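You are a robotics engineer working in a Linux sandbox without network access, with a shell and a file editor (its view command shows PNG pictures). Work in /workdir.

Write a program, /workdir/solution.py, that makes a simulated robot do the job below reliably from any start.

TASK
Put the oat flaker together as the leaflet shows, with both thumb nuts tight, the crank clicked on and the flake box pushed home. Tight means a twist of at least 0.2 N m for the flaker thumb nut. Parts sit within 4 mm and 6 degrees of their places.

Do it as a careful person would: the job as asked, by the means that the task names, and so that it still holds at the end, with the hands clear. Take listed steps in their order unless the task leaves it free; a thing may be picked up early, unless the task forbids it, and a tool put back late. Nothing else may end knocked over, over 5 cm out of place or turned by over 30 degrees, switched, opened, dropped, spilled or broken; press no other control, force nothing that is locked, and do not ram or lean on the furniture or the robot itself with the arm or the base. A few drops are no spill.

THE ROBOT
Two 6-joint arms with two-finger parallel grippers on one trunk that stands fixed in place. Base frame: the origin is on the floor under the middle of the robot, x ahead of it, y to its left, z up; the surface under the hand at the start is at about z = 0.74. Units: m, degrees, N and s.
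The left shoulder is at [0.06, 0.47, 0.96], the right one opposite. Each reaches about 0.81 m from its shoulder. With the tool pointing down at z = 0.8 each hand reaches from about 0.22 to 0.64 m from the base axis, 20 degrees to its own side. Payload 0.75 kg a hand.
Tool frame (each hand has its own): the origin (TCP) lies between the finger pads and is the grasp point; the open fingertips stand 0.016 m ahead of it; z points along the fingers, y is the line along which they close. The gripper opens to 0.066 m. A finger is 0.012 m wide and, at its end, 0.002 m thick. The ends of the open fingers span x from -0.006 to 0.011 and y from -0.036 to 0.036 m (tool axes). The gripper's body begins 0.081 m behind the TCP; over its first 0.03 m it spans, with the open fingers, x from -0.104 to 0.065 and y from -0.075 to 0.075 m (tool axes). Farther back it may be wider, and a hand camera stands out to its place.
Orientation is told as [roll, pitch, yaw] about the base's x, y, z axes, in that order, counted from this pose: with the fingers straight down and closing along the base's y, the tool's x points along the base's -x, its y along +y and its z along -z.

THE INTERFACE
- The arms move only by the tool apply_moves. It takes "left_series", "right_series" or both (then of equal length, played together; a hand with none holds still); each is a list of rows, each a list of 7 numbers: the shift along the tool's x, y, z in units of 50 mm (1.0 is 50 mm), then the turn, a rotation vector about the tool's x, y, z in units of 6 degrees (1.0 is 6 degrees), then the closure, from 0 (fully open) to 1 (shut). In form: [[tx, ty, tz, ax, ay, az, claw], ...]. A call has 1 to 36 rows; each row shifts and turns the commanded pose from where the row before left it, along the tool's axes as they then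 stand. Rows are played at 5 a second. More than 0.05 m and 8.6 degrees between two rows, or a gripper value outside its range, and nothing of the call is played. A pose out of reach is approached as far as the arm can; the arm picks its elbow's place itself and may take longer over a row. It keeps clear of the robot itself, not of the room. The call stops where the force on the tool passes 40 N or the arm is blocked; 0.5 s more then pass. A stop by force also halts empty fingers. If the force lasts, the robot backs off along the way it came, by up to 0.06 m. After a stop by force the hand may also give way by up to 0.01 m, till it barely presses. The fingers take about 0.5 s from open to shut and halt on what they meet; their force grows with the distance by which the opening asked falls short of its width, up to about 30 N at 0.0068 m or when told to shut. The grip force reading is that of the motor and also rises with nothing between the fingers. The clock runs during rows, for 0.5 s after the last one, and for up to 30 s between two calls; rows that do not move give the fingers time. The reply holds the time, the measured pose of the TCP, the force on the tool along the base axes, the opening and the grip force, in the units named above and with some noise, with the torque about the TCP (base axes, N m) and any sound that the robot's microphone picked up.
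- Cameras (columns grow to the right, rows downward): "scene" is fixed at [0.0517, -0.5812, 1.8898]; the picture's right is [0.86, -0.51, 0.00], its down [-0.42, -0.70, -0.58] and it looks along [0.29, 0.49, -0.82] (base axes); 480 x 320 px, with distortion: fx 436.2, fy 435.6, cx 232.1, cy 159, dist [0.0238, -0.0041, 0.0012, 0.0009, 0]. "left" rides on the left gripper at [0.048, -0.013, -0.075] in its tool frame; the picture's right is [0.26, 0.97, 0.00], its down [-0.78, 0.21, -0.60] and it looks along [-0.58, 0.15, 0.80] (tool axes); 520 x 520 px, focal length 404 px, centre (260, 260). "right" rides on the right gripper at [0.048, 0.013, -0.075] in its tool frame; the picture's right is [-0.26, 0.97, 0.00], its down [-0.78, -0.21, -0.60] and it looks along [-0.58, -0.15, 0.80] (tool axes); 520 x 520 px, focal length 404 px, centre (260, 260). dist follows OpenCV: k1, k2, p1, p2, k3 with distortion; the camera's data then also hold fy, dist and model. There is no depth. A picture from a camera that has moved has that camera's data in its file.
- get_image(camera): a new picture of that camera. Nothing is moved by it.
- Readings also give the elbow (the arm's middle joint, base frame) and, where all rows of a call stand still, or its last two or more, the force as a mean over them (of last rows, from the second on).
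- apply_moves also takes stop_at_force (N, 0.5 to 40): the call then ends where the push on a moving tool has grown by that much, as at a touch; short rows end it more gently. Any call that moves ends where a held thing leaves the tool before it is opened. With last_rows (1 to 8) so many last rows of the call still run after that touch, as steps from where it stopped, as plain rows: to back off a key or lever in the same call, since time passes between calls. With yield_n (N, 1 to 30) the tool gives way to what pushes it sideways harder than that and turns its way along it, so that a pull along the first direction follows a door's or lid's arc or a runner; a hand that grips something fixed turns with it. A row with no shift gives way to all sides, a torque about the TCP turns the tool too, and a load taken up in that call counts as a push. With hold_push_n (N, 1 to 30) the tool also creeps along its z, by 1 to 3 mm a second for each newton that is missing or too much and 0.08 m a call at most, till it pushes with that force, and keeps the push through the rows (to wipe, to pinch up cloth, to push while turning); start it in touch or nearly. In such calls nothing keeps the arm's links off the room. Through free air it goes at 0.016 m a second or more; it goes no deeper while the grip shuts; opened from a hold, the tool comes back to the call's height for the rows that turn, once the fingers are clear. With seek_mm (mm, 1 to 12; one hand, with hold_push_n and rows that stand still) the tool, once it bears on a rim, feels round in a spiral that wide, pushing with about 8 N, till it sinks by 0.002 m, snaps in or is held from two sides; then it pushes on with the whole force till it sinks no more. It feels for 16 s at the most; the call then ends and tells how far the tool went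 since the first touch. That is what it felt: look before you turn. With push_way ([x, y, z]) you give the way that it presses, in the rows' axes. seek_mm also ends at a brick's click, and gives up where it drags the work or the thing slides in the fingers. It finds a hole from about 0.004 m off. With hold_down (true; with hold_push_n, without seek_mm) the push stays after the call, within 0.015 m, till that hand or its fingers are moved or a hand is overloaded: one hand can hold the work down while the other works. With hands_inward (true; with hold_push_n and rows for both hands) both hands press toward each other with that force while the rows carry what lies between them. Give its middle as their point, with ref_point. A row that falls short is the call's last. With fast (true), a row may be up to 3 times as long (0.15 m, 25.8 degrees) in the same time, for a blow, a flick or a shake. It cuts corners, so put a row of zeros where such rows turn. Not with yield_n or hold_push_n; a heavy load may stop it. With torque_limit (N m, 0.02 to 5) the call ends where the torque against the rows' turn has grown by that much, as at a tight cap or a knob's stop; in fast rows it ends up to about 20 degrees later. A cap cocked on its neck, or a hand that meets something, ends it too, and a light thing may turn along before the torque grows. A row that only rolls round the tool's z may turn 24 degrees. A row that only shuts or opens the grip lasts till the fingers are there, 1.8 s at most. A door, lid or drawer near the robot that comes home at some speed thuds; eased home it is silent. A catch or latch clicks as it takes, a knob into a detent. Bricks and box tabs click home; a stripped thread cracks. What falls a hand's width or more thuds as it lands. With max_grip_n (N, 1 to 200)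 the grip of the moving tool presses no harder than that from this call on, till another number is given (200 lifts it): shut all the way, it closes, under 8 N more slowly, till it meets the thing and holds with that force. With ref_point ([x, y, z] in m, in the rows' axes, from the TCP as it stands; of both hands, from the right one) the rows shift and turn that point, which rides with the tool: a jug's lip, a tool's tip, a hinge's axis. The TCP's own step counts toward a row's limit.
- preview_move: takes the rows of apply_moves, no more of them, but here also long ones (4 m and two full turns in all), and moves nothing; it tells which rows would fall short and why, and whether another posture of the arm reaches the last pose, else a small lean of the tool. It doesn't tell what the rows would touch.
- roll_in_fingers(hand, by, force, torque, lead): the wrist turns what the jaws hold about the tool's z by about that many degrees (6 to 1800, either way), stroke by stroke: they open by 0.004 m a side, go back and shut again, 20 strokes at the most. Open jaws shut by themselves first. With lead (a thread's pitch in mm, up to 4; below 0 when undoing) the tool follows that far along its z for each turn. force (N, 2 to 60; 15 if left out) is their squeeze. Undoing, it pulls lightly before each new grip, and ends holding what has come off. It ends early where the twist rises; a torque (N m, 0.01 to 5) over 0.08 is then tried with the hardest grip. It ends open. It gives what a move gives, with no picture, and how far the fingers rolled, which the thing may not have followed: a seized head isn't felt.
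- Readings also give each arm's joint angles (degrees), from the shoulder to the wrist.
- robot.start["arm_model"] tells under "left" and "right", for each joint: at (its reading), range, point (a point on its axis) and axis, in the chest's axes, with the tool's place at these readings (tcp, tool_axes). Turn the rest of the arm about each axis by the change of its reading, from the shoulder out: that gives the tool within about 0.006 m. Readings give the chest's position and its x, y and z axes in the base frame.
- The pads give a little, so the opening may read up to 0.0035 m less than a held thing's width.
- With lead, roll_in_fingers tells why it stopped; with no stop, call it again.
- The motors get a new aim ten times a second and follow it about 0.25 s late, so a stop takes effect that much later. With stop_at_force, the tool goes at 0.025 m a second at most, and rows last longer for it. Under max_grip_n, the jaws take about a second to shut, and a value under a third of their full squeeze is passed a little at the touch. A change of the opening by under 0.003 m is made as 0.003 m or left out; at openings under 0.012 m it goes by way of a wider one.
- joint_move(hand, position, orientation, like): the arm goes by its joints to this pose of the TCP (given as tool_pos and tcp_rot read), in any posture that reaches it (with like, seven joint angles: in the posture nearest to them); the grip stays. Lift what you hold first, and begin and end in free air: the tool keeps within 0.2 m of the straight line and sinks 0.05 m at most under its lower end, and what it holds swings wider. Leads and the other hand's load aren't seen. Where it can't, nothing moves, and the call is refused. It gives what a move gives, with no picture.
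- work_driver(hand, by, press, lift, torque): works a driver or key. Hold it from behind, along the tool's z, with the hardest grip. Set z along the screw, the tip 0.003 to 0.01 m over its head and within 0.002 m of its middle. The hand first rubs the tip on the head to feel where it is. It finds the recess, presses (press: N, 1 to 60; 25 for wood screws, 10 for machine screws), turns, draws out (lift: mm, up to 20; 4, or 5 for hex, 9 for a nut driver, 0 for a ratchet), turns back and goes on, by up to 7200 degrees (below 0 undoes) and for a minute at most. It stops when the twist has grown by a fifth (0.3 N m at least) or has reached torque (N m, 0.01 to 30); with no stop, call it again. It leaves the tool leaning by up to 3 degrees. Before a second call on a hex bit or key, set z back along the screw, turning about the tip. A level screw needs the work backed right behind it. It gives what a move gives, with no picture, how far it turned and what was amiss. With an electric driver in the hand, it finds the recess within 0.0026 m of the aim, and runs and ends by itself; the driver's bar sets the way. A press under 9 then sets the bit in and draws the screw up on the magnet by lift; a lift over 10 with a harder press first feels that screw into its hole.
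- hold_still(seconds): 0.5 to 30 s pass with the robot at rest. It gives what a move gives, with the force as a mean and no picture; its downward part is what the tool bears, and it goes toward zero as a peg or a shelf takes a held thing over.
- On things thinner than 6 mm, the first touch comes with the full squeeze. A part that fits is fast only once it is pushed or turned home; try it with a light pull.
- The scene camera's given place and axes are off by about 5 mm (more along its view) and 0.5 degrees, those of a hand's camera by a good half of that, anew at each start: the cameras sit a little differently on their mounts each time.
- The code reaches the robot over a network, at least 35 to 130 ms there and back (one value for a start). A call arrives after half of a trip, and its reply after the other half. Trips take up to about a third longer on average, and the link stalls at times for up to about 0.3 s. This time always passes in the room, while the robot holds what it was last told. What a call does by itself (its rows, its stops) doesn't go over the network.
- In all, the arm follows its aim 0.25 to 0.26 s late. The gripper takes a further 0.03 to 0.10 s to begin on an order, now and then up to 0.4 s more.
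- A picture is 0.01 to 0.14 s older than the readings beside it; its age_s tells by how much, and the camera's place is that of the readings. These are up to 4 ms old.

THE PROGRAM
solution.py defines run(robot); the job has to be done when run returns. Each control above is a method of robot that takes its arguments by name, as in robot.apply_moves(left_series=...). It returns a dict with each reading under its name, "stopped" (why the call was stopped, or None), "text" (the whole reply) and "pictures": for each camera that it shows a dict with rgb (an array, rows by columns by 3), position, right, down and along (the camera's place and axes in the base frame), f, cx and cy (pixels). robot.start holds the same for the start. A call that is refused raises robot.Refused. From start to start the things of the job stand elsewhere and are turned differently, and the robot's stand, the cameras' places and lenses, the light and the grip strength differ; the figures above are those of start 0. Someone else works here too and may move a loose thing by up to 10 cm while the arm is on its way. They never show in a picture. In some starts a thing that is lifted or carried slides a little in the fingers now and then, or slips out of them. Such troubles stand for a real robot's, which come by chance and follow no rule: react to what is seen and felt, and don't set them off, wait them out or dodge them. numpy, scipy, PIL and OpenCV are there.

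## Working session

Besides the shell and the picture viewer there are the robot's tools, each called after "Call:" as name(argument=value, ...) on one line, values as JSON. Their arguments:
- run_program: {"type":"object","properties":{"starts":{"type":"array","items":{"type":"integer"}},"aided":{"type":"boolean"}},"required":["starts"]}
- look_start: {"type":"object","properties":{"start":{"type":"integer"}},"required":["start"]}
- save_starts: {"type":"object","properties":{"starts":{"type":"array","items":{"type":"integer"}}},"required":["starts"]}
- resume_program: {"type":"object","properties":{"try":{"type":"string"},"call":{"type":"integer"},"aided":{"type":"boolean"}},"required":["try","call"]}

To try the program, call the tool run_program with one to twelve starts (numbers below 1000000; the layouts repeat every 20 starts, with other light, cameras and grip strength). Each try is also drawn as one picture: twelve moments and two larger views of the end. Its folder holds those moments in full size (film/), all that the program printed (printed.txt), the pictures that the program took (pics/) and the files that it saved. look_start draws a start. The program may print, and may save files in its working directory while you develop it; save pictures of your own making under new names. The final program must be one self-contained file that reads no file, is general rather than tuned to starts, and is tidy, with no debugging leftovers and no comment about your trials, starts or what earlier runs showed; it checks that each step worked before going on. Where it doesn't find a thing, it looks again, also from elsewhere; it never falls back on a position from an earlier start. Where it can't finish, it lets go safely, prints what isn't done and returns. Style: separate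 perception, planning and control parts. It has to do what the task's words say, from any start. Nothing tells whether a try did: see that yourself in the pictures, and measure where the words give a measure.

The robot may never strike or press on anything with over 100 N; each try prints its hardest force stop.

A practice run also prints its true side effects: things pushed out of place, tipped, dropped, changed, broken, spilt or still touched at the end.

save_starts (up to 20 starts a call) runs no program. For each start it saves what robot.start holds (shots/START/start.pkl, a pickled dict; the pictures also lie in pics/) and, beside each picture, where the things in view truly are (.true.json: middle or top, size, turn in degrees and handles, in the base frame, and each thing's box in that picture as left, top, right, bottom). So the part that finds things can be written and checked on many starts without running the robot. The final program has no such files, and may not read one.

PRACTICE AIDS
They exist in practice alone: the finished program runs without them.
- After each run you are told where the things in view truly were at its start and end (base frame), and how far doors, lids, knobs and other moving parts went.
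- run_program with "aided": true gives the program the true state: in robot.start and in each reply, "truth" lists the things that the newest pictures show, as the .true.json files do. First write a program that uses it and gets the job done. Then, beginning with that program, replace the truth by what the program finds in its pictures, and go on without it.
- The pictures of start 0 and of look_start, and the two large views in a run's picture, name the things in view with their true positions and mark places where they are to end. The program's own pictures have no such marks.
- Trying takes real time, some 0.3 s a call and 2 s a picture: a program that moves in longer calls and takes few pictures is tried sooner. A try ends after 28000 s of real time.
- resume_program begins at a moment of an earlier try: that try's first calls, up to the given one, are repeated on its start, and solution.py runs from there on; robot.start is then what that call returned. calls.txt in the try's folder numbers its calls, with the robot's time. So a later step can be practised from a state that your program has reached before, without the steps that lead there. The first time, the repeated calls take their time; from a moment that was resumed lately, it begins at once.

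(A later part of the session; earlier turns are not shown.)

```bash
cd /workdir && ls && wc -l src/*.py
```

```text
build.py
dev
pics
runs
shots
solution.py
src
start0
tmp
tr.sh
    18 src/0_header.py
    94 src/a_geometry.py
   125 src/b_shapes.py
   151 src/c_parts.py
   103 src/d_chain.py
   371 src/e_perception.py
   245 src/f_planning.py
   233 src/g_control.py
   254 src/h_bench.py
   405 src/i_job.py
  1999 total
```

```bash
cd /workdir && cat src/0_header.py src/a_geometry.py src/b_shapes.py src/c_parts.py src/d_chain.py
```

```text
"""Puts the oat flaker together with two soft arms, guided by the hand cameras.

The parts are found by matching their shapes to the pictures. The same matching calibrates
the arms, measures how a part lies in the fingers and checks that it sits in its place.
"""

import copy
import itertools
from collections import namedtuple
from functools import cache, cached_property

import cv2
import numpy as np
from numpy.lib.stride_tricks import sliding_window_view
from scipy.optimize import least_squares
from scipy.spatial import ConvexHull
from scipy.spatial.transform import Rotation

# ======================================================================================
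# Geometry
# ======================================================================================

MM = 0.001
EX, EY, EZ = np.eye(3)
TOOL_DOWN = np.diag([-1.0, 1.0, -1.0])


def unit(v):
    return np.asarray(v, float) / np.linalg.norm(v)


def turn(vector):
    """Rotation matrix of a rotation vector (radians)."""
    return cv2.Rodrigues(np.asarray(vector, float))[0]


def turn_vector(matrix):
    return Rotation.from_matrix(matrix[:3, :3]).as_rotvec()


def about(axis, degrees):
    return turn(np.asarray(axis) * np.radians(degrees))


def pose(rotation=None, position=(0, 0, 0)):
    result = np.eye(4)
    if rotation is not None:
        result[:3, :3] = rotation
    result[:3, 3] = position
    return result


def inverse(a):
    return pose(a[:3, :3].T, -a[:3, :3].T @ a[:3, 3])


def carry(a, points):
    """Points given in the frame of pose a, told in a's parent frame."""
    return np.asarray(points, float) @ a[:3, :3].T + a[:3, 3]


def shifted(a, shift):
    return pose(a[:3, :3], a[:3, 3] + shift)


def nudged(a, step):
    """Pose a, shifted by step[:3] and turned about its own origin by step[3:] (parent's axes)."""
    return pose(turn(step[3:]) @ a[:3, :3], a[:3, 3] + step[:3])


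def difference(a, b):
    """The step that nudges b to a."""
    return np.r_[a[:3, 3] - b[:3, 3], turn_vector(a[:3, :3] @ b[:3, :3].T)]


def flat_pose(x, y, z, yaw=0.0):
    return pose(about(EZ, yaw), (x, y, z))


def heading(v):
    return np.degrees(np.arctan2(v[1], v[0]))


def wrapped(angle, period=360.0):
    return (angle + period / 2) % period - period / 2


def angle_between(a, b):
    return np.degrees(np.arccos(np.clip(unit(a) @ unit(b), -1, 1)))


def spread(shift_mm, turn_degrees):
    """Six standard deviations of a pose."""
    return np.r_[np.broadcast_to(shift_mm, 3) * MM, np.radians(np.broadcast_to(turn_degrees, 3))]


def leaning(yaw, tilt):
    """The tool's axes when tipped forward from pointing down and then turned about the vertical."""
    return about(EZ, yaw) @ about(EY, -tilt) @ TOOL_DOWN


def lever(arm):
    """Maps a small step of a body at one point to its step at a point that lies this far off."""
    result = np.eye(6)
    result[:3, 3:] = np.cross(arm, np.eye(3))
    return result


def firmness(deviations, axes=np.eye(3), pivot=(0, 0, 0)):
    """Inverse covariance of a pose, from six standard deviations along given axes at a point off its origin."""
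    scaled = np.kron(np.eye(2), axes[:3, :3].T) @ lever(pivot) / deviations[:, None]
    return scaled.T @ scaled
# ======================================================================================
# Shapes: every thing is a union of convex solids, given in mm
# ======================================================================================

BACKGROUND, WOOD, WALNUT, GREEN, BRASS, BLACK, STEEL, HOLE, FINGER = range(9)


def cuboid(x, y, z):
    return np.array(list(itertools.product(x, y, z)), float)


def slab(outline_xz, y):
    return np.array([(x, side, z) for x, z in outline_xz for side in y], float)


def lathe(axis, centre, profile, facets=24):
    """Round solid along a base axis; the profile lists (place along the axis, radius)."""
    angles = np.arange(facets) * 2 * np.pi / facets
    ring = np.c_[np.cos(angles), np.sin(angles)] * (1 + (np.pi / facets) ** 2 / 3)
    return np.vstack([np.insert(centre + radius * ring, axis, along, axis=1) for along, radius in profile])


def funnel_walls(low, high, wall):
    """The four walls of a rectangular duct between two levels (half x, half y, z)."""
    walls = []
    for axis, sign in itertools.product((0, 1), (-1, 1)):
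        corners = []
        for (half_x, half_y, z), inset, end in itertools.product((low, high), (0, wall), (-1, 1)):
            signs = (sign, end) if axis == 0 else (end, sign)
            corners.append((signs[0] * (half_x - inset), signs[1] * (half_y - inset), z))
        walls.append(np.array(corners))
    return walls


def ball_around(points):
    middle = (points.min(0) + points.max(0)) / 2
    return middle, np.linalg.norm(points - middle, axis=1).max()


class Shape:
    """Faces and edges of a list of (material, corner points) solids."""

    def __init__(self, solids, name=""):
        planes, materials, starts, edges, corners = [], [], [], [], []
        for material, points in solids:
            hull = ConvexHull(points * MM)
            alike = np.abs(hull.equations[:, None] - hull.equations[None]).max(2) < 1e-6
            firsts, face_of = np.unique(alike.argmax(1), return_inverse=True)
            for facet, neighbours in enumerate(hull.neighbors):
                for corner, other in enumerate(neighbours):
                    if other > facet and face_of[other] != face_of[facet]:
                        ends = np.delete(hull.simplices[facet], corner) + len(corners)
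                        edges.append([*ends, face_of[facet] + len(planes), face_of[other] + len(planes)])
            starts.append(len(planes))
            planes.extend(hull.equations[firsts])
            materials.extend([material] * len(firsts))
            corners.extend(hull.points)
        self.planes, self.materials = np.array(planes), np.array(materials)
        self.edges, self.corners = np.array(edges), np.array(corners)
        self.solids = list(zip(starts, starts[1:] + [len(planes)]))
        self.recipe, self.name = solids, name
        self.balls = [ball_around(points * MM) for _, points in solids]
        self.middle, self.radius = ball_around(self.corners)

    @cached_property
    def skin(self):
        """Points some millimetres apart along all edges."""
        points = np.vstack([np.linspace(a, b, 2 + int(np.linalg.norm(a - b) / 0.006))
                            for a, b in self.corners[self.edges[:, :2]]])
        return points[np.unique(np.round(points / 0.003), axis=0, return_index=True)[1]]

    def distance(self, points):
        """How far the nearest of the points stays outside, at the least."""
        points = points[np.linalg.norm(points - self.middle, axis=1) < self.radius + 0.03]
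        heights = self.planes[:, :3] @ points.T + self.planes[:, 3:]
        return min(heights[first:last].max(0).min(initial=0.03) for first, last in self.solids)

    def cast(self, eye, rays):
        """Distance to the first face that each unit ray from the eye meets, and that face."""
        distance, face = np.full(len(rays), np.inf), np.zeros(len(rays), int)
        heights = self.planes[:, :3] @ eye + self.planes[:, 3]
        for (first, last), (middle, radius) in zip(self.solids, self.balls):
            to_middle = middle - eye
            near = np.flatnonzero((rays @ to_middle) ** 2 > to_middle @ to_middle - radius ** 2)
            if not len(near):
                continue
            slopes = rays[near] @ self.planes[first:last, :3].T + 1e-12
            reach = -heights[first:last] / slopes
            entries = np.where(slopes < 0, reach, -np.inf)
            entry = entries.max(1)
            hit = (entry < np.where(slopes > 0, reach, np.inf).min(1)) & (entry > 0) & (entry < distance[near])
            distance[near[hit]] = entry[hit]
            face[near[hit]] = first + entries[hit].argmax(1)
        return distance, face

    def edge_samples(self, eye, spacing):
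        """Edges (two corner numbers each) and places on them, a given view angle apart, that may show."""
        a, b, left, right = self.edges.T
        facing = self.planes[:, :3] @ eye + self.planes[:, 3] > 0
        sharp = (self.planes[left, :3] * self.planes[right, :3]).sum(1) < 0.9
        shows = (facing[left] != facing[right]) | (facing[left] & sharp)
        rays = self.corners - eye
        rays /= np.linalg.norm(rays, axis=1)[:, None]
        lengths = np.linalg.norm(rays[a] - rays[b], axis=1) * shows
        ends = np.cumsum(lengths)
        places = np.arange(spacing / 2, ends[-1], spacing)
        edge = np.searchsorted(ends, places)
        return a[edge], b[edge], (ends[edge] - places) / lengths[edge]


def joined(bodies, name=""):
    """One shape made of several (shape, pose) bodies."""
    return Shape([(material, carry(place, points * MM) / MM)
                  for shape, place in bodies for material, points in shape.recipe], name)


def clearance(shape, place, bodies):
    """The least distance from a shape to other (shape, pose) bodies, up to 3 cm."""
    least = 0.03
    for other, where in bodies:
        between = inverse(where) @ place
        if np.linalg.norm(carry(between, shape.middle) - other.middle) < shape.radius + other.radius + least:
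            least = min(least, other.distance(carry(between, shape.skin)),
                        shape.distance(carry(inverse(between), other.skin)))
    return least
def frame_solids():
    base = np.vstack([cuboid((-66, 66), (-80, 80), (1, 10.8)), cuboid((-64.8, 64.8), (-78.8, 78.8), (0, 12))])
    solids = [(GREEN, base), (WOOD, cuboid((44.3, 50), (-28, 28), (12, 68)))]
    middle_tooth = [(-11.2, 86), (-11.2, 97), (-9.7, 98.5), (9.7, 98.5), (11.2, 97), (11.2, 86)]
    ledge = [(20, 86), (20, 97), (21.5, 98.5), (50, 98.5), (50, 86)]
    for side in (-1, 1):
        y = (28 * side, 46.1 * side)
        solids += [(WOOD, cuboid((-50, 50), y, (12, 86))), (WOOD, slab(middle_tooth, y)),
                   (STEEL, lathe(2, (-39 * side, 37 * side), [(123.2, 3), (154.5, 3)], 16))]
        for end in (-1, 1):
            solids += [(WOOD, slab([(end * x, z) for x, z in ledge], y)),
                       (WOOD, cuboid((23 * end, 50 * end), y, (98.5, 123.2)))]
    return solids


def roller_solids(axle_end):
    return [(STEEL, lathe(1, (0, 0), [(-25.1, 15), (25.1, 15)])),
            (STEEL, lathe(1, (0, 0), [(-axle_end, 3), (1 - axle_end, 4), (45, 4), (46, 3)], 16))]


def block_solids():
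    solids = [(WALNUT, np.vstack([cuboid((-20.8, 20.8), (-9, 9), (4,)), cuboid((-22.3, 22.3), (-9, 9), (5.5, 28.5))]))]
    for side in (-1, 1):
        flange = [cuboid((-27.9, 27.9), (inner * side, 12.6 * side), z) for inner, z in ((11, (13.4,)), (9.5, (15, 28.5)))]
        solids += [(WALNUT, np.vstack(flange)), (WALNUT, cuboid((11.8 * side, 19.4 * side), (-9, 9), (0, 4)))]
    return solids


def cover_solids():
    solids = [(WOOD, cuboid((-50, 50), (-46, 46), (0, 7.9))), (HOLE, lathe(2, (0, 0), [(7, 12.9), (7.92, 12.9)]))]
    solids += [(STEEL, wall) for wall in funnel_walls((20.2, 23.2, 7.9), (20.2, 23.2, 22), 3)]
    return solids + [(HOLE, lathe(2, (-39 * side, 37 * side), [(7, 3.7), (7.92, 3.7)], 16)) for side in (-1, 1)]


def nut_solids():
    return [(STEEL, lathe(2, (0, 0), [(0, 9), (15, 9)])), (STEEL, lathe(2, (0, 0), [(15, 13.2), (26, 13.2)])),
            (HOLE, lathe(2, (0, 0), [(25, 3.1), (26.02, 3.1)], 16))]


def hopper_solids():
    levels = [(14.9, 17.5, 0), (14.9, 17.5, 20.6), (44, 29, 58.3), (44, 29, 72)]
    return [(STEEL, wall) for low, high in zip(levels, levels[1:]) for wall in funnel_walls(low, high, 2.1)]


def crank_solids():
    return [(BRASS, lathe(1, (0, 0), [(0, 11), (-26, 11)])), (HOLE, lathe(1, (0, 0), [(0.02, 5.2), (-1, 5.2)], 16)),
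            (BRASS, cuboid((-61.6, 0), (-19.2, -24.7), (-6.2, 6.2))),
            (WALNUT, lathe(1, (-55, 0), [(-24.5, 7.9), (-26.5, 9.7), (-29, 10.6), (-69.3, 10.6),
                                         (-71.8, 9.7), (-74, 7.9)]))]


def box_solids():
    solids = [(WOOD, wall) for wall in funnel_walls((48.7, 26.7, 0), (48.7, 26.7, 45), 3.7)]
    return solids + [(WOOD, cuboid((-45, 45), (-23, 23), (0, 3))), (WALNUT, cuboid((-54.3, -48.7), (-27, 27), (0, 52))),
                     (WALNUT, lathe(0, (0, 27.7), [(-54.3, 5.7), (-71.5, 8.7)]))]


FULL_GAP = 0.066
PINCH, FINGERTIP = np.array([(2.7, 0, 8), (3.3, 0, 15.8)]) * MM


def finger_solids(gap):
    """Both fingers in the tool frame: a blade and a heel each."""
    blade = np.vstack([cuboid((-1.64, 8.28), (0.08, 1.88), (15.8,)), cuboid((-24.84, 21.53), (6.48, 30.7), (-50,))])
    heel = np.vstack([cuboid((-25, 22), (6.5, 30), (-50, -81)), cuboid((-31, 29), (8, 30), (-60, -72))])
    return [(FINGER, (points + (0, gap / MM / 2, 0)) * (1, side, 1)) for points in (blade, heel) for side in (-1, 1)]


def hand_solids(gap):
    """The fingers with their rail, the housing and the camera."""
    return finger_solids(gap) + [(FINGER, cuboid((-31, 31), (-75, 75), (-81, -200))),
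                                 (FINGER, cuboid((-104, 0), (-35, 35), (-81, -160))),
                                 (FINGER, cuboid((30, 65), (-35, 35), (-68, -115)))]


# ======================================================================================
# The parts: how each can be held and where the leaflet puts it
# ======================================================================================

Grip = namedtuple("Grip", "tool width cost")
Kind = namedtuple("Kind", "shape side twins grips rivals falls handholds", defaults=[(), (), ()])
Step = namedtuple("Step", "kind seat way free entry wait")


def grips(point, depth, width, yaws, tilts, spins=(0,), best_tilt=0):
    """Tool poses in a part's frame that pinch a point of it (mm), so far ahead of the TCP."""
    found = []
    for yaw, tilt, spin in itertools.product(yaws, tilts, spins):
        tool = pose(leaning(yaw, tilt), (point - leaning(yaw, tilt) @ (2.7, 0, depth)) * MM)
        found.append(Grip(pose(about(EY, spin)) @ tool, width * MM, abs(tilt - best_tilt)))
    return found


def turns(axis, step):
    return [pose(about(axis, angle)) for angle in range(0, 360, step)]


SAME, REVERSED = turns(EZ, 180)
TILTS, ROUND = range(-45, 46, 5), range(-180, 180, 5)
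ROLLER_GRIPS = grips((0, 0, 40), -32.5, 30, (90, -90), range(-20, 21, 5), range(-30, 31, 10))
FRAME = Shape(frame_solids(), "frame")
TRUNK = Shape([(BLACK, cuboid((100, 178), (-700, 700), (700, 825)))], "trunk"), SAME
SHORT_SHAPE, LONG_SHAPE = Shape(roller_solids(46), "short roller"), Shape(roller_solids(76), "long roller")

SHORT_ROLLER = Kind(SHORT_SHAPE, "right", [a @ b for a in turns(EY, 5) for b in (SAME, REVERSED)], ROLLER_GRIPS,
                    [(LONG_SHAPE, SAME), (LONG_SHAPE, REVERSED)])
LONG_ROLLER = Kind(LONG_SHAPE, "right", turns(EY, 5), ROLLER_GRIPS, [(SHORT_SHAPE, SAME), (LONG_SHAPE, REVERSED)])
BLOCK = Kind(Shape(block_solids(), "bearing block"), "left", (SAME, REVERSED),
             grips((0, 0, 22.5), 7, 25.2, (0, 180), TILTS), falls=[about(EX, 90), about(EY, 90), about(EX, 180)],
             handholds=grips((0, 0, 19), 7, 25.2, (0, 180), ROUND) + grips((0, 0, 19), 4, 55.8, (90, -90), ROUND))
COVER = Kind(Shape(cover_solids(), "cover"), "left", (SAME, REVERSED),
             grips((0, 0, 17), 10, 46.4, (0, 180), TILTS) + grips((0, 0, 17), 10, 40.4, (90, -90), TILTS))
NUT = Kind(Shape(nut_solids(), "thumb nut"), "right", turns(EZ, 15),
           grips((0, 0, 20.5), 8, 26, range(0, 360, 15), range(0, 31, 5)), falls=[about(EX, a) for a in (75, 90, 180)],
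           handholds=grips((0, 0, 17), 8, 26, (90, -90), ROUND))
HOPPER = Kind(Shape(hopper_solids(), "hopper"), "left", (SAME, REVERSED), grips((0, 0, 65), 7, 58, (0, 180), TILTS),
              falls=[about(EX, 79), about(EY, 63.5), about(EX, 180)],
              handholds=grips((0, 0, 62), 8, 58, (0, 180), ROUND) + grips((43, 0, 66), 10, 2.1, (90, -90), ROUND))
CRANK = Kind(Shape(crank_solids(), "crank"), "right", turns(EY, 10),
             [grip for flip in (0, 180)
              for grip in grips((-23, -22, 0), 9, 5.5, (0, 180), range(flip - 30, flip + 31, 5), best_tilt=flip + 10)],
             falls=[about(EX, 180)])
BOX = Kind(Shape(box_solids(), "flake box"), "left", (SAME,),
           grips((-30, 0, 33), 2, 53.4, (0,), range(25, 61, 5), best_tilt=40), falls=[about(EX, 90), about(EX, -90)],
           handholds=grips((-51.5, 0, 38), 4, 5.6, (90, -90), ROUND) + grips((-10, 0, 33), 2, 53.4, (0, 180), TILTS))


def lies(kind, floor, fall=np.eye(3)):
    """The poses in which a part can rest on a floor, upright or fallen over, leaving out those that look alike."""
    alike = sum(fall[2] @ twin[:3, :3] @ fall[2] > 0.9999 for twin in kind.twins)
    height = floor - (kind.shape.corners @ fall[2]).min()
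    return [flat_pose(0, 0, height, yaw) @ pose(fall) for yaw in np.arange(6, 360 / alike, 12)]


def fitting(kind, seat, way, free, entry, wait):
    return Step(kind, pose(None, np.array(seat) * MM), unit(way), free * MM, entry * MM, np.array(wait) * MM)


# Seat in the frame, way in, how far before the seat a part may be let go and enters its fit, and where it waits.
LEAFLET = [
    fitting(SHORT_ROLLER, (15.6, 0, 91.5), -EZ, 4, 45, (0, 0, 68)),
    fitting(LONG_ROLLER, (-15.6, 0, 91.5), -EZ, 6, 45, (0, 0, 68)),
    fitting(BLOCK, (0, -37, 96), -EZ, 0, 24, (0, 0, 50)),
    fitting(BLOCK, (0, 37, 96), -EZ, 0, 24, (0, 0, 50)),
    fitting(COVER, (0, 0, 125), -EZ, 0, 30, (0, 0, 57)),
    fitting(NUT, (-39, 37, 133), -EZ, 7, 22, (0, 0, 50)),
    fitting(NUT, (39, -37, 133), -EZ, 7, 22, (0, 0, 50)),
    fitting(HOPPER, (0, 0, 133), -EZ, 0, 14, (0, 0, 45)),
    fitting(CRANK, (-15.6, -56, 91.5), EY, 3, 22, (-20, -38, 40)),
    fitting(BOX, (-4.8, 0, 13), (1, 0, -0.06), 42, 95, (-120, 0, 55)),
]
# ======================================================================================
# Kinematics
# ======================================================================================

class Chain:
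    """An arm of waist, shoulder, elbow and a roll-pitch-roll wrist. Angles are in radians."""

    MOVING = [0, 1, 3, 4, 5, 6]
    AXES = (EZ, EY, EY, EX, EY, EX)
    TOOL_AXES = np.array([-EZ, EY, EX]).T

    def __init__(self, model, chest):
        self.offsets = np.zeros(6)
        self.shoulder, elbow, wrist, tcp = np.array([*model["point"][1::2], model["tcp"]]) + chest
        self.lengths = np.linalg.norm([elbow - self.shoulder, wrist - elbow, tcp - wrist], axis=1)
        axes = Rotation.from_matrix(np.transpose(model["tool_axes"])).as_matrix()
        outward = unit((wrist - self.shoulder) * (1, 1, 0))
        upper, lower = (np.arctan2(-link[2], link @ outward) for link in (elbow - self.shoulder, wrist - elbow))
        joints = self.with_wrist(np.radians(heading(outward)), upper, lower - upper, axes, np.sign(model["at"][5]))
        self.signs = np.sign((self.jacobian(joints, tcp)[3:].T * np.array(model["axis"])[self.MOVING]).sum(1))
        self.modelled = joints
        self.zero = joints - self.signs * np.radians(model["at"])[self.MOVING]
        self.low, self.high = np.sort([self.from_readings(ends) for ends in np.transpose(model["range"])], axis=0)

    def corrected(self, errors):
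        """The same arm with six joint offsets and a shift of its base."""
        chain = copy.copy(self)
        chain.offsets, chain.shoulder = errors[:6], self.shoulder + errors[6:]
        return chain

    def from_readings(self, degrees):
        return self.zero + self.signs * np.radians(degrees)[self.MOVING]

    def to_readings(self, joints):
        return np.insert(np.degrees((joints - self.zero) * self.signs), 2, 0.0).tolist()

    def links(self, joints):
        """The frame that follows each joint, and last the tool's."""
        rotation, position, frames = np.eye(3), self.shoulder, []
        upper_arm, forearm, hand = self.lengths
        for axis, angle, length in zip(self.AXES, joints + self.offsets, (0, upper_arm, forearm, 0, 0, hand)):
            rotation = rotation @ turn(axis * angle)
            frames.append(pose(rotation, position))
            position = position + rotation[:, 0] * length
        return frames + [pose(rotation @ self.TOOL_AXES, position)]

    def tool(self, joints):
        return self.links(joints)[-1]

    def jacobian(self, joints, point):
        frames = np.array(self.links(joints)[:6])
        axes = np.einsum("nij,nj->ni", frames[:, :3, :3], self.AXES)
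        return np.c_[np.cross(axes, point - frames[:, :3, 3]), axes].T

    def solve(self, tool, bend=1):
        """Joints for a tool pose, with the wrist bent down (1) or up (-1); None if out of reach."""
        upper_arm, forearm, hand = self.lengths
        x, y, z = tool[:3, 3] - hand * tool[:3, 2] - self.shoulder
        cosine = (x * x + y * y + z * z - upper_arm ** 2 - forearm ** 2) / (2 * upper_arm * forearm)
        if abs(cosine) >= 1:
            return None
        waist, elbow = np.arctan2(y, x), np.arccos(cosine)
        shoulder = np.arctan2(-z, np.hypot(x, y)) - np.arctan2(forearm * np.sin(elbow), upper_arm + forearm * cosine)
        return self.with_wrist(waist, shoulder, elbow, tool, bend) - self.offsets

    def with_wrist(self, waist, shoulder, elbow, tool, bend):
        wrist = (turn(EZ * waist) @ turn(EY * (shoulder + elbow))).T @ tool[:3, :3] @ self.TOOL_AXES.T
        return np.array([waist, shoulder, elbow, np.arctan2(bend * wrist[1, 0], -bend * wrist[2, 0]),
                         bend * np.arccos(np.clip(wrist[0, 0], -1, 1)),
                         np.arctan2(bend * wrist[0, 1], bend * wrist[0, 2])])

    def beside(self, joints, near):
        """The joints with the wrist unwound toward some others, as far as its stops allow."""
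        step = joints - near
        step[3], spin = (np.array([step[3], step[3] + step[5]]) + np.pi) % (2 * np.pi) - np.pi
        step[5] = spin - step[3]
        return np.clip(near + step, self.low + np.radians(1), self.high - np.radians(1))

    def leverage(self, joints):
        """How far out from the shoulder the weight of the arm and its load hangs."""
        return np.mean([np.linalg.norm(link[:2, 3] - self.shoulder[:2]) for link in self.links(joints)[2::2]])

    def drawn_in(self, tool, elbow=22):
        """The pose, moved level toward the shoulder as far as it takes to keep the elbow bent by so many degrees."""
        upper_arm, forearm, hand = self.lengths
        x, y, z = tool[:3, 3] - hand * tool[:3, 2] - self.shoulder
        room = upper_arm ** 2 + forearm ** 2 + 2 * upper_arm * forearm * np.cos(np.radians(elbow)) - z * z
        return shifted(tool, np.array([x, y, 0]) * min(0.0, np.sqrt(max(room, 0.01)) / np.hypot(x, y) - 1))

    def polished(self, joints, tool):
        """Coarsely read joints, made to agree with a finely read tool pose."""
        weights = 1 / spread(0.1, 0.03)
        motion = self.jacobian(joints, tool[:3, 3]) * weights[:, None]
        miss = difference(tool, self.tool(joints)) * weights
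        return joints + np.linalg.solve(motion.T @ motion + np.eye(6) / np.radians(1) ** 2, motion.T @ miss)

    def margin(self, joints):
        """Degrees left before a joint's stop, a straight elbow or wrist, or a wrist that is bent up and far aside."""
        if joints is None:
            return -np.inf
        _, _, elbow, roll, pitch, _ = np.degrees(joints)
        room = np.degrees(np.minimum(joints - self.low, self.high - joints)).min()
        return min(room, (elbow - 20) / 2, abs(pitch) - 10, 100 - abs(roll) if pitch < 0 else room)
```

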